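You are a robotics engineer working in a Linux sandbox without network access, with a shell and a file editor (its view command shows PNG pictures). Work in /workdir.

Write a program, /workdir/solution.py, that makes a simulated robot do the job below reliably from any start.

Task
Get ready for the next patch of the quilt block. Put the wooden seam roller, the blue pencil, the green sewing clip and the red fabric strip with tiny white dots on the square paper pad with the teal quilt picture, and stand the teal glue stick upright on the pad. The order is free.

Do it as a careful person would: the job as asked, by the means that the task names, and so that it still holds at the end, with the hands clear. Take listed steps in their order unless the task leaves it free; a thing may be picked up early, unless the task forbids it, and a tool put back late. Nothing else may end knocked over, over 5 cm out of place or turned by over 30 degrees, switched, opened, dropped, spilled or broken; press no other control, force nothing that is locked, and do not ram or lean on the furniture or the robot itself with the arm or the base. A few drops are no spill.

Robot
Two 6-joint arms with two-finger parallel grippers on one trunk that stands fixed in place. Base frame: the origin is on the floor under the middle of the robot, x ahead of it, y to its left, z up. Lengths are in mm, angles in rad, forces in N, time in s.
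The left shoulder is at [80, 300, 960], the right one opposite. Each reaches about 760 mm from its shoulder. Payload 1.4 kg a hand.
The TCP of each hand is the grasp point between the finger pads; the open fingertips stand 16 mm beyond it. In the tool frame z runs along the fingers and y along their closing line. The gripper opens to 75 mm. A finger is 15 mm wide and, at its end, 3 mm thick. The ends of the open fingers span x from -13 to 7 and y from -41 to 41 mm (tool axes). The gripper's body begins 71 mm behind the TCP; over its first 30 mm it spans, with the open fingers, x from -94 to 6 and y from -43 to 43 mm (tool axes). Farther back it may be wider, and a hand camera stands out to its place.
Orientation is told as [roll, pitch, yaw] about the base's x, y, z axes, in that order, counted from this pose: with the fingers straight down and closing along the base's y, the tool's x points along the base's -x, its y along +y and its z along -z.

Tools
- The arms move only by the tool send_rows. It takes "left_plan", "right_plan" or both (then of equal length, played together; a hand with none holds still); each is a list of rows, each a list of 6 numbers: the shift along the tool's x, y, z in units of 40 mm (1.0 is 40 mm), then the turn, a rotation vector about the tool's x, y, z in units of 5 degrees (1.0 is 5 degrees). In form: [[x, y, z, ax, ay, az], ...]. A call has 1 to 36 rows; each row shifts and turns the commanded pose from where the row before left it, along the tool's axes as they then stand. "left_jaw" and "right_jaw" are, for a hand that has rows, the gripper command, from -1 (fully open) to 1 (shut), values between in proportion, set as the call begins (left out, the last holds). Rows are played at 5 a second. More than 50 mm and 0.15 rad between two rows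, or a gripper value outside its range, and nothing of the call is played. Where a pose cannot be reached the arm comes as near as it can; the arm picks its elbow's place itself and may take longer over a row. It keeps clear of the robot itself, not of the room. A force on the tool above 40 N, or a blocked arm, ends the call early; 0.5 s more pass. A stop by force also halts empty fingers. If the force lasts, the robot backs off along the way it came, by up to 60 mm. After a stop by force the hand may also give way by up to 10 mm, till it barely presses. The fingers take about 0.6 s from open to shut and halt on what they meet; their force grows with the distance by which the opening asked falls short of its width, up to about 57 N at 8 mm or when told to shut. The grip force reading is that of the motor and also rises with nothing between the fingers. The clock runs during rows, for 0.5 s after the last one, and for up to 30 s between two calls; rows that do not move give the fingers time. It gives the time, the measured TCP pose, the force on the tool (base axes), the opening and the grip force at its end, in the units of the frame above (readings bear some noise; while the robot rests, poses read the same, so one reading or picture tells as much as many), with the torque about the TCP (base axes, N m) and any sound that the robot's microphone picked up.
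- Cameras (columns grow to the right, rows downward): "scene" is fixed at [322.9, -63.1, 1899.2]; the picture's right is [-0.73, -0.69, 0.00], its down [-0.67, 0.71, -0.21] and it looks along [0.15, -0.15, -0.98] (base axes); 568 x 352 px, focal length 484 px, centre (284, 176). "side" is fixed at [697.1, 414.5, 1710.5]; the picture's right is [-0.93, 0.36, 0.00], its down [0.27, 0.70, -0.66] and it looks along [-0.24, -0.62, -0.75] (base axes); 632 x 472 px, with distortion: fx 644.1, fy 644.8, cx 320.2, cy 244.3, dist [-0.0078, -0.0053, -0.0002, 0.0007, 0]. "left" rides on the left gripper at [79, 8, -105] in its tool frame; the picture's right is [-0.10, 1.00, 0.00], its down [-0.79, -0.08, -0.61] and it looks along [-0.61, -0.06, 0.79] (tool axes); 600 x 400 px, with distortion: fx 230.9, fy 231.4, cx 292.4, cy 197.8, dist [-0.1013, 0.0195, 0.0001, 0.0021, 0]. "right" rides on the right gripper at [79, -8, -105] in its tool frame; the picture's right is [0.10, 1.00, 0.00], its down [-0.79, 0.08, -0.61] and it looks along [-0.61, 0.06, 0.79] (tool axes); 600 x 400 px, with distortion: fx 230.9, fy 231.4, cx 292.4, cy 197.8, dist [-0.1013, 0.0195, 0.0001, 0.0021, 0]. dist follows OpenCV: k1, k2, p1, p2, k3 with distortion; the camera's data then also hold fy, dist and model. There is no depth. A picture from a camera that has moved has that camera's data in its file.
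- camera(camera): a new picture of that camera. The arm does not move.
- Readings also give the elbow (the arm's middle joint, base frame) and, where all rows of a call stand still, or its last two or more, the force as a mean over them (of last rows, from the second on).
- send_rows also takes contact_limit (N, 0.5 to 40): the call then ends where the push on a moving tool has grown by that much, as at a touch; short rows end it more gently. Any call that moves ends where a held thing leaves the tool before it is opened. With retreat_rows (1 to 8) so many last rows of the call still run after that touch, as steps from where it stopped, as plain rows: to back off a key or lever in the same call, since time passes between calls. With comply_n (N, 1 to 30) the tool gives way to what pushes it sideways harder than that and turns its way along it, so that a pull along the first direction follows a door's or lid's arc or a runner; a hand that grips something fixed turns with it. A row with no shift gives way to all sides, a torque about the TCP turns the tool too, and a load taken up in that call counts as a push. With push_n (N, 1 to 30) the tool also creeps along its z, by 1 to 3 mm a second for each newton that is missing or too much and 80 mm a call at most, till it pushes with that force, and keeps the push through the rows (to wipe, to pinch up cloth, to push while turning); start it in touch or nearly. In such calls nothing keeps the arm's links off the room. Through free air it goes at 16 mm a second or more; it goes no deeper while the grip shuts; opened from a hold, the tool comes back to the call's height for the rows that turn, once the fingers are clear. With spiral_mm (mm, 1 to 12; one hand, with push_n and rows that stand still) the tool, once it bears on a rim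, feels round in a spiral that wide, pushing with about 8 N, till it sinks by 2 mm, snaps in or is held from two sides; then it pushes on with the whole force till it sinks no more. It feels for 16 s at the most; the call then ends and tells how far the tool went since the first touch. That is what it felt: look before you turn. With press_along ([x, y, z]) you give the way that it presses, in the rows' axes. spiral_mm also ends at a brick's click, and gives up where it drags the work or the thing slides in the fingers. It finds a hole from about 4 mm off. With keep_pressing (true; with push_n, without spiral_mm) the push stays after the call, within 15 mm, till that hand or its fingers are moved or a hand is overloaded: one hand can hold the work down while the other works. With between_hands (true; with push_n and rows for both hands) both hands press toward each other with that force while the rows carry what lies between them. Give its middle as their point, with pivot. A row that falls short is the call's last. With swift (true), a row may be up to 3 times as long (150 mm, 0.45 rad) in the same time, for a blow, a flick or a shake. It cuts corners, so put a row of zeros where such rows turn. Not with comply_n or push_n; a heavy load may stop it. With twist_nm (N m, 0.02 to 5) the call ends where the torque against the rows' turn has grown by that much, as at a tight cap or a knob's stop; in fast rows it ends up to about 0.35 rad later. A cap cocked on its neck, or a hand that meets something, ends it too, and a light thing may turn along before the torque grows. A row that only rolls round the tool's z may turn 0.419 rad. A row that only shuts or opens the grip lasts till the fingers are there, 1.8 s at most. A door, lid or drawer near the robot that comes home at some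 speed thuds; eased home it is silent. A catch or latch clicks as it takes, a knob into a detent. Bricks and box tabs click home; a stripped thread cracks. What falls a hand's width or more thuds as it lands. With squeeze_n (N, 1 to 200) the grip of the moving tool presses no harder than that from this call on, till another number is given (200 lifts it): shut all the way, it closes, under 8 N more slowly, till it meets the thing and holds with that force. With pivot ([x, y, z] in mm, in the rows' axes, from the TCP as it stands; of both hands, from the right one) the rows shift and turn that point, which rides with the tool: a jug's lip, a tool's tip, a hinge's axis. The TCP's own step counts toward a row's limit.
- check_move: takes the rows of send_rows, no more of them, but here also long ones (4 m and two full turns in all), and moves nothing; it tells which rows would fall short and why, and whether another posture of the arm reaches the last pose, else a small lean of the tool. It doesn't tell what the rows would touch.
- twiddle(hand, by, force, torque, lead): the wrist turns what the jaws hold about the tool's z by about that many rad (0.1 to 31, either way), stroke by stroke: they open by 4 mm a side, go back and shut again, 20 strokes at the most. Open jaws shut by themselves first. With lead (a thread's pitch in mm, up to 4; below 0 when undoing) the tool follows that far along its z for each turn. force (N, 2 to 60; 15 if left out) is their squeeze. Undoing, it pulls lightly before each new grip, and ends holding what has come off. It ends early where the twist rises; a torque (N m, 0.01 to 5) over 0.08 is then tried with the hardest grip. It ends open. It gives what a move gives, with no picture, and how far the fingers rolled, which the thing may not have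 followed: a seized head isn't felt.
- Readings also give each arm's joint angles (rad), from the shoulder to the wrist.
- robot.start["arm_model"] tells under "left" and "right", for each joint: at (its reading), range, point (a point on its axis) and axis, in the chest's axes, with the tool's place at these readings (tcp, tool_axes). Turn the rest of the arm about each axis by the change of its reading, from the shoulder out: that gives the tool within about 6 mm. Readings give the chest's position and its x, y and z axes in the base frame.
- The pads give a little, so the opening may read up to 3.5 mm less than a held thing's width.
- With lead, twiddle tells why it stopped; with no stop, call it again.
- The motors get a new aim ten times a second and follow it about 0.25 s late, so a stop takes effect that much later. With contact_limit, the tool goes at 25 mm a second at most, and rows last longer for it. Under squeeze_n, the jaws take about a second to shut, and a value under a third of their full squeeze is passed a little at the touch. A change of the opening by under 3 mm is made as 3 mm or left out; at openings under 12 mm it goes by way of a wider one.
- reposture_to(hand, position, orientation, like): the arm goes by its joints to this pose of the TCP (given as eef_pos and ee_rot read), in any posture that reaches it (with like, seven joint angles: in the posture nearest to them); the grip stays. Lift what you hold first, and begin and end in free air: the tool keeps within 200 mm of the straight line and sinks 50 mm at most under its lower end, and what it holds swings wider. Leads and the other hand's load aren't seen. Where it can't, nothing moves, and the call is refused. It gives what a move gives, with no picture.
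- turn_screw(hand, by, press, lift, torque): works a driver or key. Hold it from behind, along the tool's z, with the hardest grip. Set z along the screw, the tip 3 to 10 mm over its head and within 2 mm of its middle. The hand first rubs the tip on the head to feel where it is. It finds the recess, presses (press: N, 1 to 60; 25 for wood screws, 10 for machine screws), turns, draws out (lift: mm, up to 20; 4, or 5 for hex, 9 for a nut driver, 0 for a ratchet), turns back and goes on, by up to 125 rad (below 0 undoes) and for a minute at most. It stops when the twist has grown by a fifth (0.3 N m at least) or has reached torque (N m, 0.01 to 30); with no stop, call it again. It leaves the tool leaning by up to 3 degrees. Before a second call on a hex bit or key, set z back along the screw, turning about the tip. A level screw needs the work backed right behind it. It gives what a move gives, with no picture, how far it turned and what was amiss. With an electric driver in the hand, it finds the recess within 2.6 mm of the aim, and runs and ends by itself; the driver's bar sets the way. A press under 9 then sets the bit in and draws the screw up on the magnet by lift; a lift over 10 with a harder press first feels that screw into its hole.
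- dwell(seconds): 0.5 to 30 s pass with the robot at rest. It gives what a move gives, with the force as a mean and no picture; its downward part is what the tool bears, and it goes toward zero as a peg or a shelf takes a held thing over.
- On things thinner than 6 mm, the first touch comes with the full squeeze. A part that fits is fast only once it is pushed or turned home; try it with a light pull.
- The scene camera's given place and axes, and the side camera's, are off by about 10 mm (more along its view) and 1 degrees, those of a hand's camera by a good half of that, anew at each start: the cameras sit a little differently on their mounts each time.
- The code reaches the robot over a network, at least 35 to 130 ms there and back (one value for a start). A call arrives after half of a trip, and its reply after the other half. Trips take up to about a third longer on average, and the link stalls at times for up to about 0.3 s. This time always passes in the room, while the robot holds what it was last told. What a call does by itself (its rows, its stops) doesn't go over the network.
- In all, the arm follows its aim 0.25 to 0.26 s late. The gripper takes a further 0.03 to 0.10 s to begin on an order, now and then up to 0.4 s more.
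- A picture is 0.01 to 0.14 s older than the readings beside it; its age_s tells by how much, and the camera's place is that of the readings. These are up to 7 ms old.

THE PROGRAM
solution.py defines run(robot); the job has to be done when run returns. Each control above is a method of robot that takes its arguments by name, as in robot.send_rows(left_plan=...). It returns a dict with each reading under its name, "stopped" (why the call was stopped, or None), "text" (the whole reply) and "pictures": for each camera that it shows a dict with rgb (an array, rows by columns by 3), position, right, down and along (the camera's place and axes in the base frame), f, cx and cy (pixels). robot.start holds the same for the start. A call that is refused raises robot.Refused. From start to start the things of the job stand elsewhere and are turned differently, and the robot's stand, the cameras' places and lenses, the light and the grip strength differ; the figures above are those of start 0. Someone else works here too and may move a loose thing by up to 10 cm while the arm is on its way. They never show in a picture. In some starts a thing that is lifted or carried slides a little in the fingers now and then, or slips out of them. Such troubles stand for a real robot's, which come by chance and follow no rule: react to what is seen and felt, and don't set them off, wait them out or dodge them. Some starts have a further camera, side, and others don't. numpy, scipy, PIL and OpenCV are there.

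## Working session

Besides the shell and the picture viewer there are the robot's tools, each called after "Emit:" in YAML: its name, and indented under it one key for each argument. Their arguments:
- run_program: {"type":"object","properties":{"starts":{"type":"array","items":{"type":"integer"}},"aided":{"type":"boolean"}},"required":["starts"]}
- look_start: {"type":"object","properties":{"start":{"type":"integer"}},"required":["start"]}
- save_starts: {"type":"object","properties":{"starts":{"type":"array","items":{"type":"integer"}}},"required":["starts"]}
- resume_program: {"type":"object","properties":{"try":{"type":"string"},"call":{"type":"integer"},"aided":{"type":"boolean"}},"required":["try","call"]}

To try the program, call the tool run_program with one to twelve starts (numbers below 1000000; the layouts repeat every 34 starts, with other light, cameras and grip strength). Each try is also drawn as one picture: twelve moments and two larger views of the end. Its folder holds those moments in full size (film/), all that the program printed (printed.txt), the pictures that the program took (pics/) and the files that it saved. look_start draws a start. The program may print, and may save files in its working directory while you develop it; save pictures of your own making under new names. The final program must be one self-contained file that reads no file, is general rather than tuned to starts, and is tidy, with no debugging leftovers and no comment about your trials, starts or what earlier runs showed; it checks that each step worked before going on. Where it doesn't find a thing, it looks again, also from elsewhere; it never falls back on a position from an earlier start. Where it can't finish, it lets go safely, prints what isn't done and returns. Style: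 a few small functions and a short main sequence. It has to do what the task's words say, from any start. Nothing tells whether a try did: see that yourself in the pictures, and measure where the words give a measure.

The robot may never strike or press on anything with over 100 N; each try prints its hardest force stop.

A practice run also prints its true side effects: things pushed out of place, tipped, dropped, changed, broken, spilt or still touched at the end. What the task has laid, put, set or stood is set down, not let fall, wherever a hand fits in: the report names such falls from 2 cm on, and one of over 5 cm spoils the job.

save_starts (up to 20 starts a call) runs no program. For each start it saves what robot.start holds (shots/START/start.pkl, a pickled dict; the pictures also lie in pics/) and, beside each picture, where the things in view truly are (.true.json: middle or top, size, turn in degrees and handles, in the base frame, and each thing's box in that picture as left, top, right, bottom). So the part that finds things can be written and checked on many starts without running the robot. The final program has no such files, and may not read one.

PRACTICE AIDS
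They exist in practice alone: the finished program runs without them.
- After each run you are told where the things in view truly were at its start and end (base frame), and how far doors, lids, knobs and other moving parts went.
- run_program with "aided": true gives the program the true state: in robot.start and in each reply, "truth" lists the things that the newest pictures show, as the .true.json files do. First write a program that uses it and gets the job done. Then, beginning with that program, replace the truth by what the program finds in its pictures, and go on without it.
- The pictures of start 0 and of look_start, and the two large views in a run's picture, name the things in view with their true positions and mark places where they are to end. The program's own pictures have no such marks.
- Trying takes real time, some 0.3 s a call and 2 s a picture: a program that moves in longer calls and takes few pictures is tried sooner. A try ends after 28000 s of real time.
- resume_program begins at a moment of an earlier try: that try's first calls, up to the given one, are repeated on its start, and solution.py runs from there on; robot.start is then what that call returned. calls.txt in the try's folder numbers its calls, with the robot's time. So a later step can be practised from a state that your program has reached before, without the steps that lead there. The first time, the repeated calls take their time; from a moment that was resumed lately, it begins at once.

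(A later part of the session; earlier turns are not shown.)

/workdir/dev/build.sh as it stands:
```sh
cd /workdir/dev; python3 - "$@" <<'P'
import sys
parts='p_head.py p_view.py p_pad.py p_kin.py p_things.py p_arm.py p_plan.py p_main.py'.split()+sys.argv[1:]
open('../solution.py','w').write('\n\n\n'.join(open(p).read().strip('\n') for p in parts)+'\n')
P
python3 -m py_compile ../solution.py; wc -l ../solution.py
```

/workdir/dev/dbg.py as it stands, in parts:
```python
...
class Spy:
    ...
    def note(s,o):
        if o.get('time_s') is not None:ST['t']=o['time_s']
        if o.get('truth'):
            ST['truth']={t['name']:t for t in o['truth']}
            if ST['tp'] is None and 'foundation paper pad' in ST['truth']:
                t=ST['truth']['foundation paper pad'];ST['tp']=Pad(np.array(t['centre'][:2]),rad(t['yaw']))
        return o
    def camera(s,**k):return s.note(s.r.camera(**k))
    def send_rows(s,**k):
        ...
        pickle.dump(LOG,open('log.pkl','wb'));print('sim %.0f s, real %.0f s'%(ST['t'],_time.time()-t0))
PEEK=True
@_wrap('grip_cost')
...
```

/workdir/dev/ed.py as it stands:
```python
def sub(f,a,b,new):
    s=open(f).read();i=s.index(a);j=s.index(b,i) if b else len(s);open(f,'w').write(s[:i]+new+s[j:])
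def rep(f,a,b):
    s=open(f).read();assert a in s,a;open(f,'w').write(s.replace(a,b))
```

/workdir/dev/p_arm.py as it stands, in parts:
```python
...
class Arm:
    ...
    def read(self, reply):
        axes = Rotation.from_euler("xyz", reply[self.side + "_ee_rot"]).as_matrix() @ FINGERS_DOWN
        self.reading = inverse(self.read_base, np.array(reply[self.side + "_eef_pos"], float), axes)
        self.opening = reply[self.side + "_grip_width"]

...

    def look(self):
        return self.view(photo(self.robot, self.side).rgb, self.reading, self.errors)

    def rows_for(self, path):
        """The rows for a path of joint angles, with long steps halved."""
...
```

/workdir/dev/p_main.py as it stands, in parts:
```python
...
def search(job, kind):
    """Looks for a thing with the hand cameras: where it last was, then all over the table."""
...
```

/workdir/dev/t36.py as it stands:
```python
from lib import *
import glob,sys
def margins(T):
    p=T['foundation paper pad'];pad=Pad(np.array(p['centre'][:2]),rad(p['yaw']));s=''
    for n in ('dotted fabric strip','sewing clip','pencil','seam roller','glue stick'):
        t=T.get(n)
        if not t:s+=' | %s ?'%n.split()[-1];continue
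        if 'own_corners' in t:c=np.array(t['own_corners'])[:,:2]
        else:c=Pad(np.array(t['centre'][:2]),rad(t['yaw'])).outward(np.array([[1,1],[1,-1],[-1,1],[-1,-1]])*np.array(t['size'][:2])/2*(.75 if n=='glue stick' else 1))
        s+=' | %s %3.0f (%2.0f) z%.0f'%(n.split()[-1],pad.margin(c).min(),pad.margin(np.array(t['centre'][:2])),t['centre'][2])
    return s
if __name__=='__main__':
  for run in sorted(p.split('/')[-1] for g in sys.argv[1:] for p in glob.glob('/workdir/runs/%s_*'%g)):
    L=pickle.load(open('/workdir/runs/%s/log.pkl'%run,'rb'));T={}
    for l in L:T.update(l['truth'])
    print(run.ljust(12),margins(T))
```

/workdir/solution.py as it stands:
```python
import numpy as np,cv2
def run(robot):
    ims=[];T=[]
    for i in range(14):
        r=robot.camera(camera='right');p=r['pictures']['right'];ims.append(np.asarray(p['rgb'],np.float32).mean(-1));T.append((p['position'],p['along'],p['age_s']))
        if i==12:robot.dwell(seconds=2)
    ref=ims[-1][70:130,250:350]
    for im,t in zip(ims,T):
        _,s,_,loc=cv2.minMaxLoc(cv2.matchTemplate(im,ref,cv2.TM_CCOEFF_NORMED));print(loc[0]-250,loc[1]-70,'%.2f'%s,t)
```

```bash
cd /workdir/dev; python3 - <<'P'
from ed import *
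rep('p_arm.py','''    def look(self):
        return''','''    def look(self):
        """The hand camera's view, once the soft joints have caught up with their readings."""
        self.read(self.robot.dwell(seconds=2))
        return''')
rep('dbg.py','''    def camera(s,**k):''','''    def dwell(s,**k):return s.note(s.r.dwell(**k))
    def camera(s,**k):''')
rep('dbg.py','PEEK=True','PEEK=False')
P
sh build.sh dbg.py
```

```text
1296 ../solution.py
```

Emit:
run_program:
  starts: [28,62,130,66,164,97]
  aided: true

```text
start 28: the program ran to its end; ended at 446 s after 197 calls; force stops 0; side effects: none; picture: runs/033_start28/film.png
truly, at the start (base frame, mm): dotted fabric strip middle [589.0, -176.0, 902.0], its own corners [[540.0, -152.0, 900.0], [546.0, -188.0, 900.0], [638.0, -198.0, 900.0], [632.0, -161.0, 900.0]], 100% lying open; foundation paper pad middle [508.0, 15.0, 903.0], turned 90.0 degrees; seam roller middle [549.0, 197.0, 911.0], turned -69.0 degrees; pencil middle [467.0, -321.0, 904.0], turned -65.0 degrees; glue stick middle [660.0, -30.0, 942.0], turned -90.0 degrees; green clip jaw middle [413.0, -204.0, 908.0], turned to -0.0 degrees (shut 0.0, open 36.0); seam roller wheel middle [571.0, 139.0, 915.0], turned to 9.5 degrees (shut 0.0, open 360.0); iron cord middle [669.0, 465.0, 921.0]; seam allowance ruler middle [723.0, -345.0, 904.0], turned -4.0 degrees; dark striped fabric strip middle [733.0, -251.0, 903.0], its own corners [[666.0, -217.0, 903.0], [665.0, -254.0, 903.0], [800.0, -282.0, 904.0], [801.0, -245.0, 904.0]], 100% lying open; dark leafy fabric strip middle [734.0, -256.0, 905.0], its own corners [[668.0, -221.0, 904.0], [666.0, -257.0, 903.0], [800.0, -288.0, 903.0], [802.0, -252.0, 905.0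]], 100% lying open; pale dotted fabric strip middle [733.0, -167.0, 903.0], its own corners [[680.0, -133.0, 903.0], [678.0, -170.0, 903.0], [787.0, -198.0, 903.0], [788.0, -161.0, 903.0]], 100% lying open
truly, at the end (base frame, mm): dotted fabric strip middle [550.0, -39.0, 909.0], its own corners [[496.0, -38.0, 907.0], [515.0, -68.0, 907.0], [603.0, -40.0, 907.0], [583.0, -9.0, 907.0]], 100% lying open; foundation paper pad middle [508.0, 19.0, 903.0], turned 90.0 degrees; seam roller middle [485.0, 53.0, 918.0], turned 12.0 degrees; pencil middle [502.0, 1.0, 911.0], turned 15.0 degrees; sewing clip middle [476.0, -46.0, 911.0], turned 30.0 degrees; glue stick middle [469.0, 20.0, 947.0], turned -75.0 degrees
truly, parts that move: green clip jaw turns from 0 (shut) to 36 (open) degrees: -0 at the start, -0 to -0 on the way, -0 at the end; seam roller wheel turns from 0 (shut) to 360 (open) degrees: 9.5 at the start, -103.4 to 17.6 on the way, -103.4 at the end; iron heat dial turns from 0 (shut) to 210 (open) degrees: 0 at the start, 0 to 0 on the way, 0 at the end; iron steam button slides from 0 (shut) to 4 (open) mm: -0 at the start, -0 to -0 on the way, -0 at the end; thread tension dial turns from -90 (shut) to 90 (open) degrees: -0 at the start, -0 to -0 on the way, -0 at the end; bobbin cover slides from 0 (shut) to 45 (open) mm: 0 at the start, 0 to 0 on the way, 0 at the end; sewing machine power switch turns from -14 (shut) to 14 (open) degrees: 14 at the start, 14 to 14 on the way, 14 at the end; iron spray button slides from 0 (shut) to 4 (open) mm: -0 at the start, -0 to -0 on the way, -0 at the end
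All five things are on the pad.
sim 446 s, real 228 s

start 62: the program ran to its end; ended at 491 s after 216 calls; force stops 0; side effects: none; picture: runs/033_start62/film.png
truly, at the start (base frame, mm): dotted fabric strip middle [589.0, -176.0, 902.0], its own corners [[540.0, -152.0, 900.0], [546.0, -188.0, 900.0], [638.0, -198.0, 900.0], [632.0, -161.0, 900.0]], 100% lying open; foundation paper pad middle [508.0, 15.0, 903.0], turned 90.0 degrees; seam roller middle [549.0, 197.0, 911.0], turned -69.0 degrees; pencil middle [467.0, -321.0, 904.0], turned -65.0 degrees; glue stick middle [660.0, -30.0, 942.0], turned -90.0 degrees; green clip jaw middle [413.0, -204.0, 908.0], turned to -0.0 degrees (shut 0.0, open 36.0); seam roller wheel middle [571.0, 139.0, 915.0], turned to 9.5 degrees (shut 0.0, open 360.0); iron cord middle [669.0, 465.0, 921.0]; seam allowance ruler middle [723.0, -345.0, 904.0], turned -4.0 degrees; dark striped fabric strip middle [733.0, -251.0, 903.0], its own corners [[666.0, -217.0, 903.0], [665.0, -254.0, 903.0], [800.0, -282.0, 904.0], [801.0, -245.0, 904.0]], 100% lying open; dark leafy fabric strip middle [734.0, -256.0, 905.0], its own corners [[668.0, -221.0, 904.0], [666.0, -257.0, 903.0], [800.0, -288.0, 903.0], [802.0, -252.0, 905.0]], 100% lying open
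truly, at the end (base frame, mm): dotted fabric strip middle [547.0, -26.0, 915.0], its own corners [[495.0, -31.0, 908.0], [513.0, -49.0, 907.0], [598.0, -24.0, 912.0], [579.0, -3.0, 907.0]], 62% lying open; foundation paper pad middle [509.0, 20.0, 903.0], turned 89.0 degrees; seam roller middle [507.0, 71.0, 918.0], turned -1.0 degrees; pencil middle [504.0, 12.0, 911.0], turned 15.0 degrees; sewing clip middle [455.0, 24.0, 911.0], turned 15.0 degrees; glue stick middle [455.0, -37.0, 947.0], turned -90.0 degrees
truly, parts that move: green clip jaw turns from 0 (shut) to 36 (open) degrees: -0 at the start, -0 to -0 on the way, -0 at the end; seam roller wheel turns from 0 (shut) to 360 (open) degrees: 9.5 at the start, 8.9 to 20.4 on the way, 20.4 at the end; iron heat dial turns from 0 (shut) to 210 (open) degrees: 0 at the start, 0 to 0 on the way, 0 at the end; thread tension dial turns from -90 (shut) to 90 (open) degrees: -0 at the start, -0 to -0 on the way, -0 at the end; thread take-up lever turns from 0 (shut) to 48 (open) degrees: 0.2 at the start, 0.2 to 0.2 on the way, 0.2 at the end; presser foot lever turns from 0 (shut) to 50 (open) degrees: 49.4 at the start, 49.4 to 49.4 on the way, 49.4 at the end; bobbin cover slides from 0 (shut) to 45 (open) mm: 0 at the start, 0 to 0 on the way, 0 at the end; presser foot slides from 0 (shut) to 9 (open) mm: 8.9 at the start, 8.9 to 8.9 on the way, 8.9 at the end
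All five things are on the pad.
sim 491 s, real 251 s

start 130: the program ran to its end; ended at 469 s after 200 calls; force stops 0; side effects: none; picture: runs/033_start130/film.png
truly, at the start (base frame, mm): dotted fabric strip middle [589.0, -176.0, 902.0], its own corners [[540.0, -152.0, 900.0], [546.0, -188.0, 900.0], [638.0, -198.0, 900.0], [632.0, -161.0, 900.0]], 100% lying open; foundation paper pad middle [508.0, 15.0, 903.0], turned 90.0 degrees; seam roller middle [549.0, 197.0, 911.0], turned -69.0 degrees; pencil middle [467.0, -321.0, 904.0], turned -65.0 degrees; sewing clip middle [413.0, -205.0, 904.0], turned 77.0 degrees; glue stick middle [660.0, -30.0, 942.0], turned -90.0 degrees; green clip jaw middle [413.0, -204.0, 908.0], turned to -0.0 degrees (shut 0.0, open 36.0); seam roller wheel middle [571.0, 139.0, 915.0], turned to 9.5 degrees (shut 0.0, open 360.0); iron cord middle [669.0, 465.0, 921.0]; seam allowance ruler middle [723.0, -345.0, 904.0], turned -4.0 degrees; dark striped fabric strip middle [733.0, -251.0, 903.0], its own corners [[666.0, -217.0, 903.0], [665.0, -254.0, 903.0], [800.0, -282.0, 904.0], [801.0, -245.0, 904.0]], 100% lying open; dark leafy fabric strip middle [734.0, -256.0, 905.0], its own corners [[668.0, -221.0, 904.0], [666.0, -257.0, 903.0], [800.0, -288.0, 903.0], [802.0, -252.0, 905.0]], 100% lying open; pale dotted fabric strip middle [733.0, -167.0, 903.0], its own corners [[680.0, -133.0, 903.0], [678.0, -170.0, 903.0], [787.0, -198.0, 903.0], [788.0, -161.0, 903.0]], 100% lying open
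truly, at the end (base frame, mm): dotted fabric strip middle [547.0, -12.0, 911.0], its own corners [[508.0, -41.0, 907.0], [531.0, -51.0, 907.0], [592.0, 11.0, 907.0], [561.0, 28.0, 907.0]], 92% lying open; foundation paper pad middle [514.0, 19.0, 903.0], turned 90.0 degrees; seam roller middle [530.0, 55.0, 918.0], turned 16.0 degrees; pencil middle [442.0, 8.0, 911.0], turned 90.0 degrees; sewing clip middle [476.0, -36.0, 911.0], turned 60.0 degrees; glue stick middle [489.0, -3.0, 947.0], turned -57.0 degrees
truly, parts that move: green clip jaw turns from 0 (shut) to 36 (open) degrees: -0 at the start, -0 to -0 on the way, -0 at the end; seam roller wheel turns from 0 (shut) to 360 (open) degrees: 9.5 at the start, 9.5 to 25.2 on the way, 25.2 at the end; iron heat dial turns from 0 (shut) to 210 (open) degrees: 0 at the start, 0 to 0 on the way, 0 at the end; iron steam button slides from 0 (shut) to 4 (open) mm: -0 at the start, -0 to -0 on the way, -0 at the end; thread tension dial turns from -90 (shut) to 90 (open) degrees: -0 at the start, -0 to -0 on the way, -0 at the end; bobbin cover slides from 0 (shut) to 45 (open) mm: 0 at the start, 0 to 0 on the way, 0 at the end; sewing machine power switch turns from -14 (shut) to 14 (open) degrees: 14 at the start, 14 to 14 on the way, 14 at the end; iron spray button slides from 0 (shut) to 4 (open) mm: -0 at the start, -0 to -0 on the way, -0 at the end
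All five things are on the pad.
sim 469 s, real 236 s

start 66: the program ran to its end; ended at 497 s after 217 calls; force stops 0; side effects: none; picture: runs/033_start66/film.png
truly, at the start (base frame, mm): dotted fabric strip middle [589.0, -76.0, 902.0], its own corners [[540.0, -52.0, 900.0], [546.0, -88.0, 900.0], [638.0, -98.0, 900.0], [632.0, -61.0, 900.0]], 100% lying open; foundation paper pad middle [487.0, 107.0, 903.0], turned 91.0 degrees; seam roller middle [488.0, 387.0, 911.0], turned -107.0 degrees; pencil middle [578.0, -190.0, 904.0], turned -73.0 degrees; sewing clip middle [549.0, -24.0, 904.0], turned -52.0 degrees; glue stick middle [660.0, 70.0, 942.0], turned -90.0 degrees; seam roller wheel middle [470.0, 328.0, 915.0], turned to 9.5 degrees (shut 0.0, open 360.0); green clip jaw middle [550.0, -25.0, 908.0], turned to -0.0 degrees (shut 0.0, open 36.0); seam allowance ruler middle [723.0, -245.0, 904.0], turned -4.0 degrees; glue stick cap middle [660.0, 70.0, 982.0], turned -90.0 degrees; spare bobbin middle [678.0, -537.0, 912.0], turned -90.0 degrees
truly, at the end (base frame, mm): dotted fabric strip middle [456.0, 131.0, 915.0], its own corners [[413.0, 105.0, 907.0], [436.0, 94.0, 907.0], [498.0, 159.0, 911.0], [474.0, 167.0, 908.0]], 61% lying open; foundation paper pad middle [485.0, 106.0, 903.0], turned 91.0 degrees; seam roller middle [549.0, 111.0, 918.0], turned 107.0 degrees; pencil middle [481.0, 50.0, 911.0], turned -8.0 degrees; sewing clip middle [417.0, 171.0, 911.0], turned -82.0 degrees; glue stick middle [499.0, 110.0, 947.0], turned -54.0 degrees
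truly, parts that move: seam roller wheel turns from 0 (shut) to 360 (open) degrees: 9.5 at the start, 4 to 9.5 on the way, 4.3 at the end; green clip jaw turns from 0 (shut) to 36 (open) degrees: -0 at the start, -0 to -0 on the way, -0 at the end; iron heat dial turns from 0 (shut) to 210 (open) degrees: 0 at the start, 0 to 0 on the way, 0 at the end; iron steam button slides from 0 (shut) to 4 (open) mm: -0 at the start, -0 to -0 on the way, -0 at the end; sewing machine power switch turns from -14 (shut) to 14 (open) degrees: 14 at the start, 14 to 14 on the way, 14 at the end; speed slider slides from 0 (shut) to 40 (open) mm: 0 at the start, 0 to 0 on the way, 0 at the end; stitch length dial turns from -60 (shut) to 60 (open) degrees: -60 at the start, -60 to -60 on the way, -60 at the end; thread tension dial turns from -90 (shut) to 90 (open) degrees: -0 at the start, -0 to -0 on the way, -0 at the end
All five things are on the pad.
sim 497 s, real 249 s

start 164: the program ran to its end; ended at 470 s after 214 calls; force stops 0; side effects: none; picture: runs/033_start164/film.png
truly, at the start (base frame, mm): dotted fabric strip middle [589.0, -176.0, 902.0], its own corners [[540.0, -152.0, 900.0], [546.0, -188.0, 900.0], [638.0, -198.0, 900.0], [632.0, -161.0, 900.0]], 100% lying open; foundation paper pad middle [508.0, 15.0, 903.0], turned 90.0 degrees; seam roller middle [549.0, 197.0, 911.0], turned -69.0 degrees; pencil middle [467.0, -321.0, 904.0], turned -65.0 degrees; glue stick middle [660.0, -30.0, 942.0], turned -90.0 degrees; green clip jaw middle [413.0, -204.0, 908.0], turned to -0.0 degrees (shut 0.0, open 36.0); seam roller wheel middle [571.0, 139.0, 915.0], turned to 9.5 degrees (shut 0.0, open 360.0); iron cord middle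 [669.0, 465.0, 921.0]; seam allowance ruler middle [723.0, -345.0, 904.0], turned -4.0 degrees; dark striped fabric strip middle [733.0, -251.0, 903.0], its own corners [[666.0, -217.0, 903.0], [665.0, -254.0, 903.0], [800.0, -282.0, 904.0], [801.0, -245.0, 904.0]], 100% lying open; dark leafy fabric strip middle [734.0, -256.0, 905.0], its own corners [[668.0, -221.0, 904.0], [666.0, -257.0, 903.0], [800.0, -288.0, 903.0], [802.0, -252.0, 905.0]], 100% lying open; pale dotted fabric strip middle [733.0, -167.0, 903.0], its own corners [[680.0, -133.0, 903.0], [678.0, -170.0, 903.0], [787.0, -198.0, 903.0], [788.0, -161.0, 903.0]], 100% lying open
truly, at the end (base frame, mm): dotted fabric strip middle [533.0, 11.0, 914.0], its own corners [[482.0, 3.0, 907.0], [502.0, -16.0, 907.0], [583.0, 21.0, 911.0], [566.0, 36.0, 907.0]], 61% lying open; foundation paper pad middle [510.0, 8.0, 903.0], turned 91.0 degrees; seam roller middle [457.0, 25.0, 918.0], turned -88.0 degrees; pencil middle [512.0, -62.0, 911.0], turned 0.0 degrees; sewing clip middle [505.0, 56.0, 911.0], turned 16.0 degrees; glue stick middle [559.0, -32.0, 947.0], turned -59.0 degrees
truly, parts that move: green clip jaw turns from 0 (shut) to 36 (open) degrees: -0 at the start, -0 to -0 on the way, -0 at the end; seam roller wheel turns from 0 (shut) to 360 (open) degrees: 9.5 at the start, 9.5 to 12 on the way, 11.9 at the end; iron heat dial turns from 0 (shut) to 210 (open) degrees: 0 at the start, 0 to 0 on the way, 0 at the end; iron steam button slides from 0 (shut) to 4 (open) mm: -0 at the start, -0 to -0 on the way, -0 at the end; thread tension dial turns from -90 (shut) to 90 (open) degrees: -0 at the start, -0 to -0 on the way, -0 at the end; thread take-up lever turns from 0 (shut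) to 48 (open) degrees: 0.2 at the start, 0.2 to 0.2 on the way, 0.2 at the end; bobbin cover slides from 0 (shut) to 45 (open) mm: 0 at the start, 0 to 0 on the way, 0 at the end; sewing machine power switch turns from -14 (shut) to 14 (open) degrees: 14 at the start, 14 to 14 on the way, 14 at the end
All five things are on the pad.
sim 470 s, real 233 s

start 97: the program ran to its end; ended at 446 s after 209 calls; force stops 0; side effects: none; picture: runs/033_start97/film.png
truly, at the start (base frame, mm): dotted fabric strip middle [589.0, -376.0, 902.0], its own corners [[540.0, -352.0, 900.0], [546.0, -388.0, 900.0], [638.0, -398.0, 900.0], [632.0, -361.0, 900.0]], 100% lying open; foundation paper pad middle [475.0, -212.0, 903.0], turned -178.0 degrees; seam roller middle [516.0, 70.0, 911.0], turned -118.0 degrees; pencil middle [452.0, -391.0, 904.0], turned -48.0 degrees; sewing clip middle [539.0, -448.0, 904.0], turned 118.0 degrees; glue stick middle [660.0, -230.0, 942.0], turned -90.0 degrees; green clip jaw middle [538.0, -447.0, 908.0], turned to -0.0 degrees (shut 0.0, open 36.0); seam roller wheel middle [487.0, 15.0, 915.0], turned to 9.5 degrees (shut 0.0, open 360.0); iron cord middle [669.0, 265.0, 921.0]; glue stick cap middle [660.0, -230.0, 982.0], turned -90.0 degrees; pale dotted fabric strip middle [733.0, -367.0, 903.0], its own corners [[680.0, -333.0, 903.0], [678.0, -370.0, 903.0], [787.0, -398.0, 903.0], [788.0, -361.0, 903.0]], 100% lying open; pale flowered fabric strip middle [735.0, -371.0, 904.0], its own corners [[678.0, -344.0, 904.0], [681.0, -381.0, 903.0], [792.0, -395.0, 903.0], [789.0, -358.0, 903.0]], 100% lying open; plain fabric strip middle [736.0, -375.0, 905.0], its own corners [[678.0, -351.0, 907.0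], [682.0, -386.0, 903.0], [794.0, -398.0, 903.0], [790.0, -361.0, 904.0]], 100% lying open
truly, at the end (base frame, mm): dotted fabric strip middle [450.0, -195.0, 909.0], its own corners [[397.0, -198.0, 907.0], [418.0, -226.0, 907.0], [502.0, -192.0, 907.0], [480.0, -162.0, 907.0]], 100% lying open; foundation paper pad middle [476.0, -214.0, 903.0], turned -178.0 degrees; seam roller middle [489.0, -260.0, 918.0], turned -171.0 degrees; pencil middle [465.0, -135.0, 911.0], turned 3.0 degrees; sewing clip middle [531.0, -170.0, 911.0], turned -178.0 degrees; glue stick middle [517.0, -210.0, 947.0], turned -18.0 degrees; seam roller wheel middle [428.0, -270.0, 922.0], turned to -3.9 degrees (shut 0.0, open 360.0)
truly, parts that move: green clip jaw turns from 0 (shut) to 36 (open) degrees: -0 at the start, -0 to -0 on the way, -0 at the end; seam roller wheel turns from 0 (shut) to 360 (open) degrees: 9.5 at the start, -8.8 to 9.5 on the way, -3.9 at the end; iron heat dial turns from 0 (shut) to 210 (open) degrees: 0 at the start, 0 to 0 on the way, 0 at the end; thread tension dial turns from -90 (shut) to 90 (open) degrees: -0 at the start, -0 to -0 on the way, -0 at the end; thread take-up lever turns from 0 (shut) to 48 (open) degrees: 0.2 at the start, 0.2 to 0.2 on the way, 0.2 at the end; bobbin cover slides from 0 (shut) to 45 (open) mm: 0 at the start, 0 to 0 on the way, 0 at the end; presser foot slides from 0 (shut) to 9 (open) mm: 8.9 at the start, 8.9 to 8.9 on the way, 8.9 at the end; presser foot lever turns from 0 (shut) to 50 (open) degrees: 49.4 at the start, 49.4 to 49.4 on the way, 49.4 at the end
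All five things are on the pad.
sim 446 s, real 228 s
```

```bash
cd /workdir/dev; python3 t36.py 033; for r in 28 62 130 66 164 97; do echo == $r; grep -h "cal " ../runs/030_start$r/dbg.txt ../runs/033_start$r/dbg.txt | cut -c8-140; grep -E "<<<<|pick w.*None|STOP" ../runs/033_start$r/dbg.txt | cut -c1-130; done; python3 - <<'P'
import glob,re,numpy as np
for g in '030','033':
    E={}
    for f in glob.glob('../runs/%s_*/dbg.txt'%g):
        for l in open(f):
            m=re.search(r'hand (\w+):.*err \[(.*?)\]',l)
            if m:E.setdefault(m.group(1),[]).append([float(x) for x in m.group(2).split()])
    print(g,{k:np.percentile(np.linalg.norm(v,axis=1),[50,90,100]).round(1).tolist() for k,v in E.items()})
P
```

```text
033_start130  | strip  17 (61) z911 | clip  19 (37) z911 | pencil  -5 (23) z911 | roller  13 (56) z918 | stick  57 (70) z947
033_start164  | strip  22 (72) z914 | clip  34 (44) z911 | pencil   8 (22) z911 | roller  12 (42) z918 | stick  34 (47) z947
033_start28   | strip   0 (34) z909 | clip  13 (27) z911 | pencil   5 (74) z911 | roller   6 (58) z918 | stick  45 (56) z947
033_start62   | strip   5 (47) z915 | clip  23 (41) z911 | pencil   6 (84) z911 | roller  17 (41) z918 | stick  25 (34) z947
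033_start66   | strip  23 (66) z915 | clip   8 (26) z911 | pencil   4 (36) z911 | roller  -9 (31) z918 | stick  68 (81) z947
033_start97   | strip  14 (67) z909 | clip  18 (35) z911 | pencil  -2 (16) z911 | roller  16 (49) z918 | stick  39 (51) z947
== 28
cal left ssssss share 0.78 tips 0.1 [-0.5  0.1  0.  -1.8  0.8  0.7] [-30.1  12.3   2.7  -2.4  -8.3   7. ] [-1.   0.  -0.3]
cal right ssssss share 0.77 tips 0.2 [-0.2 -0.  -1.3 -3.4  0.8  2.8] [-42.   10.2  -2.9   6.9  -5.    0.3] [ 0.3 -0.1 -0.2]
cal left ssssss share 0.78 tips 0.1 [-0.3  0.  -0.  -1.7  0.8  0.6] [-30.1  10.9   2.   -2.5  -8.    7.2] [-0.9  0.1 -0.3]
cal right ssssss share 0.76 tips 0.2 [-0.2  0.  -1.4 -3.3  0.8  2.9] [-42.6  10.6  -3.1   7.1  -5.    0.3] [ 0.2 -0.2 -0.2]
 263.8   find#10 hand pencil: [ 448.5 -321.5]  115 c0.90 m-335 err [ 9.3 -3.1] -0 <<<<
 426.4   find#-1 scene roller: NONE true (array([474.2,  64.4]), np.float64(12.0), 918.0, 3) <<<<
 426.4   find#-1 scene roller: NONE true (array([474.2,  64.4]), np.float64(12.0), 918.0, 3) <<<<
== 62
cal left ssssss share 0.73 tips 0.1 [-0.1  0.2 -0.5 -1.3  0.8  0.7] [-25.4   3.1   0.3   0.4   2.1   9.3] [ 0.1  0.1 -0.6]
cal right ssssss share 0.78 tips 0.2 [-0.   0.  -1.1 -3.6  0.8  2.8] [-36.3   1.3  -1.9   0.9   5.   -7.9] [-0.4 -0.5  0.2]
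cal left ssssss share 0.71 tips 0.0 [-0.2  0.2 -0.5 -1.4  0.7  0.9] [-25.4   4.1   0.4   0.5   2.1   9.7] [ 0.   0.  -0.5]
cal right ssssss share 0.77 tips 0.1 [-0.4 -0.  -1.  -3.7  0.9  2.9] [-37.5   2.7  -1.9   1.2   4.5  -8.1] [-0.5 -0.5  0. ]
 159.9   pick w 0.0 44.3 None
 315.1   find#14 hand pencil: [ 454.7 -330. ]  115 c0.88 m-344 err [10.8 -2.9] -0 <<<<
 379.9   find#18 hand roller: [532.5 198.1]  -69 c0.88 m-150 err [-9.3 -1.3] -0 <<<<
== 130
cal left ssss-ss share 0.64 tips 0.3 [-0.2  0.1 -0.4 -1.3  0.6  0.2] [ 5.1 -5.8  1.5 -9.8 -3.2  6.7] [-0.6 -0.5  0. ]
cal right ssssss share 0.74 tips 0.3 [-0.6  0.2 -1.8 -3.   0.8  2.7] [-11.7  -6.2  -3.8   7.7  -1.7  -0.1] [0.4 0.3 0.1]
cal left ssss-ss share 0.64 tips 0.3 [-0.2  0.1 -0.5 -1.2  0.7  0.2] [  4.1  -6.2   1.3 -10.1  -3.2   6.9] [-0.7 -0.4  0.1]
cal right ssssss share 0.74 tips 0.3 [-0.7  0.3 -2.  -2.9  0.8  2.7] [-12.1  -5.8  -4.4   7.7  -1.7   0.1] [0.5 0.2 0.1]
 278.0   find#11 hand pencil: [ 480.2 -341.7]  114 c0.90 m-334 err [10.8 -3.1] -1 <<<<
 320.7   find#12 hand pencil: [453.5   7. ]  -90 c0.89 m5 err [9.4 1.6] -0 <<<<
== 66
cal left ssssss share 0.69 tips 0.1 [ 0.   0.1 -0.6 -3.6  0.5 -1.6] [-36.   11.    1.   -1.5   0.2   1.7] [-0.4 -0.7 -0.2]
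cal right ssssss share 0.78 tips 0.1 [-0.1 -0.  -0.7 -1.5 -2.1 -0.1] [-31.7  18.   -3.2   5.3   1.3  -0.2] [-0.1  0.1 -0.4]
cal left ssssss share 0.69 tips 0.1 [ 0.   0.1 -0.5 -3.8  0.5 -1.5] [-36.2  11.    1.4  -1.5   0.3   1.6] [-0.5 -0.7 -0.2]
cal right ssssss share 0.79 tips 0.1 [-0.  -0.1 -0.6 -1.5 -2.1 -0.3] [-31.6  17.5  -3.    5.3   1.3  -0.2] [-0.   0.1 -0.5]
 160.9   pick w 0.0 39.4 None
 314.0   find#13 hand pencil: [ 558.8 -188.8]  107 c0.89 m-301 err [ 9.6 -4.2] 0 <<<<
 320.7   find#14 hand pencil: [ 558.1 -190. ]  107 c0.89 m-302 err [10.6 -5.2] 0 <<<<
 355.4   find#15 hand pencil: [476.5  59.4]  171 c0.85 m5 err [11.4 -2.4] -2 <<<<
== 164
cal left ssssss share 0.77 tips 0.0 [ 0.6  0.2 -0.2 -1.6  0.8  0.3] [-15.3  -4.4   1.3   4.    1.6  -0.7] [ 0.5  0.4 -0. ]
cal right ssssss share 0.76 tips 0.2 [ 0.2 -0.  -1.2 -3.4  0.8  2.9] [-21.4  -3.3  -2.2  -6.    3.    6.7] [ 0.4 -0.5  0.1]
cal left ssssss share 0.77 tips 0.2 [ 0.1  0.1 -0.2 -1.5  0.9  0.5] [-13.9  -3.3   1.6   3.9   1.   -0.7] [ 0.3  0.4 -0.2]
cal right ssssss share 0.77 tips 0.1 [-0.1  0.1 -1.2 -3.6  0.8  3. ] [-22.7  -3.2  -2.   -5.8   2.6   6.5] [ 0.3 -0.5 -0. ]
 150.3   pick w 0.0 44.8 None
 293.8   find#13 hand pencil: [ 468.9 -331.8]  116 c0.88 m-328 err [ 8.5 -3.8] 0 <<<<
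== 97
cal left ssssss share 0.74 tips 0.0 [ 0.4  0.   0.6  2.6  2.5 -1.1] [  0.6 -19.3   0.2   8.9  -0.4  -5.3] [-0.4  0.3  0.1]
cal right ssssss share 0.79 tips 0.1 [-0.7 -0.3  0.1 -2.5  2.1  2.6] [-14.9 -11.5   1.1   4.5   3.6   0.7] [-0.2 -0.1 -0.1]
cal left ssssss share 0.78 tips 0.1 [ 0.4 -0.   0.8  2.6  2.5 -1.1] [  1.1 -19.7   0.7   8.9  -0.2  -5.5] [-0.4  0.3  0.1]
cal right ssssss share 0.93 tips 0.1 [-0.8 -0.  -0.3 -2.3  2.1  2.5] [-15.3 -11.8   1.1   4.7   3.    0.4] [-0.4 -0.2 -0.2]
 198.8   pick w 0.0 41.7 None
 272.6   find#13 hand pencil: [ 455.9 -411.3]  132 c0.87 m-160 err [10.6 -2.1] 0 <<<<
 279.5   find#14 hand pencil: [ 453.7 -413.3]  132 c0.90 m-162 err [10.6 -5.1] -1 <<<<
 310.3   find#15 hand pencil: [ 471.9 -145.9] -177 c0.89 m3 err [10.3 -0.5] -0 <<<<
030 {'strip': [2.7, 5.6, 9.7], 'clip': [2.9, 4.5, 6.9], 'pencil': [9.3, 11.4, 42.3], 'roller': [4.4, 6.8, 7.6], 'stick': [3.9, 7.0, 55.2]}
033 {'strip': [2.8, 5.8, 7.0], 'clip': [3.1, 6.2, 8.5], 'pencil': [9.7, 11.7, 11.8], 'roller': [3.5, 6.1, 9.4], 'stick': [3.7, 6.7, 8.5]}
```

```bash
cd /workdir/dev; sed -n '/PLAN sewing/,/PLAN pencil/p' ../runs/033_start97/dbg.txt | cut -c1-150; python3 - <<'P'
import glob,re,collections
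c=collections.Counter()
for f in sorted(glob.glob('../runs/0[123]*/dbg.txt')):
    n=int(f.split('/')[2][:3])
    if n<16 or n in(20,21,22,23):continue
    cur=None
    for l in open(f):
        if 'PLAN' in l and 'NO PLAN' not in l:cur=re.search(r'PLAN (.*?) (left|right) tilt (\S+) lean (\S+)',l)
        elif cur and 'pick w' in l:c[cur.group(1),abs(int(cur.group(4))),'None' not in l]+=1
for k in sorted(c):print(k,c[k])
P
```

```text
 177.5 PLAN sewing clip right tilt 30 lean 0 skew 8 [ 536.4 -459.6] -> [ 524.3 -180.2] -178 m20
 185.9   find#5 hand clip: [ 535.1 -461.5]  117 c0.92 m-163 err [-1.5  3.7] -2
 192.0   find#6 hand clip: [ 533.8 -463.3]  117 c0.76 m-165 err [-2.4  5.7] -2
 195.2   settle lag 0.7 -> -0.0 off [-0.1 -0.7 -0.8]
 196.8   touch err [-0.2 -1.2  1. ] lag [-0.6  2.1  4.9] level 0.2 w 32.2
 198.8   pick w 0.0 41.7 None
 209.2   find#7 hand clip: [ 534.5 -516.2]  -67 c0.78 m-218 err [7.5 3.9] -1
 213.5 PLAN sewing clip right tilt 35 lean 0 skew 0 [ 539.5 -522.8] -> [ 524.3 -180.1] -178 m20
 221.7   find#9 hand clip: [ 538.5 -525.4]  113 c0.90 m-227 err [-2.5  4.1] -1
 228.0   find#10 hand clip: [ 535.3 -525.7]  113 c0.68 m-227 err [-1.5  7.1] -1
 230.9   settle lag -5.8 -> -5.7 off [-0.4 -0.2  0.1]
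 232.6   touch err [ 0.2 -0.5  1.3] lag [ 0.1  2.1 -0.4] level 0.1 w 32.1
 234.6   pick w 11.3 57.1 [2.1 0.  0.7]
 243.8   carried True w 11.3 over [-0.3 -1.9 17.6]
 247.2   settle lag -4.2 -> -1.0 off [-0.6  0.2  0.1]
 248.8   touch err [0.6 0.6 0.7] lag [1.  0.1 3.7] level 0.1 w 11.3
 259.2   find#11 hand clip: [ 527.2 -179. ] -178 c0.91 m17 err [-0.4  0.5] -1
 265.1 PLAN pencil right tilt 30 lean 0 skew 0 [ 453.3 -406.9] -> [ 468.9 -146. ] -178 m6
('fabric strip', 0, False) 13
('fabric strip', 0, True) 46
('fabric strip', 9, False) 3
('fabric strip', 9, True) 1
('glue stick', 0, True) 45
('pencil', 0, False) 1
('pencil', 0, True) 29
('pencil', 9, False) 1
('pencil', 9, True) 21
('seam roller', 0, True) 41
('seam roller', 9, True) 8
('sewing clip', 0, False) 5
('sewing clip', 0, True) 39
('sewing clip', 9, True) 6
```

```bash
cd /workdir/dev; sh build.sh; cp ../solution.py final_v2.py; awk 'length>120' ../solution.py; grep -nEi "debug|truth|open\(|pickle|start [0-9]|trial|run [0-9]" ../solution.py; python3 -m pyflakes ../solution.py 2>&1 | head -5; diff final_v1.py final_v2.py | grep '^>'
```

```text
1181 ../solution.py
python3.13: No module named pyflakes
> def side_gap(balls, others):
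>     """How far sets of balls keep beside other balls, seen from above."""
>     return gap(balls * [1, 1, 0, 1], others)
> 
> 
>         """The hand camera's view, once the soft joints have caught up with their readings."""
>         self.read(self.robot.dwell(seconds=2))
>     def settle(self, pose, most_lag):
>         """Takes out what the soft joints leave between the tool and a pose, unless something holds the tool up."""
>             if not 1 < off < 25 or self.lag() > most_lag or not self.shift(miss, twist):
>         free = min(self.lag(), 15)
>         self.settle(raised(pose, 8), max(free + 4, 10))
>         most = max(free, min(self.lag(), 6)) + press
>     tilts = np.arange(-35 if toppled else 0, 71 if thing.upright else 51, 5)
>     leans = [0] if thing.kind in (GLUE, STRIP) else [-9, 0, 9]
>     side, tilt, lean = (values.ravel() for values in np.meshgrid([0] if thing.upright else [0, 180], tilts, leans))
>     if thing.upright:                           # a steep tilt reaches far, but needs height for the camera below it
>         origin = PAD_MIDDLE - 2 * np.maximum(tilt - 60, 0)[:, None] * tool[:, 2]
>     else:
>         origin = LOWEST_TIP + thing.kind.rest * tool[:, 2] * [1, 0, 1]
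> def spots_on_pad(kind, pad, obstacles, random):
>     """A sample of the poses in which a thing is wholly on the pad, the free ones first, and what each costs."""
>     spots = spots[random.permutation(np.flatnonzero(spots.margin(pad) > 5))[:6000]]
>     spots = spots[np.argsort(-np.minimum(side_gap(spots.balls(), obstacles), 8), kind="stable")[:700]]
>     return costs.min(0) + crowding(side_gap(goals.balls(), obstacles), 12), move
>             costs = options[i][1] + 0.5 * crowding(side_gap(balls[i], others), 20)
>         obstacles = job.obstacles(*todo[:i + 1])
>         goals, costs = spots_on_pad(thing.kind, job.pad, obstacles, job.random)
>         direct, move = moves_to(thing, goals, job.ready, obstacles)
>         arm.settle(pose, 20)
```

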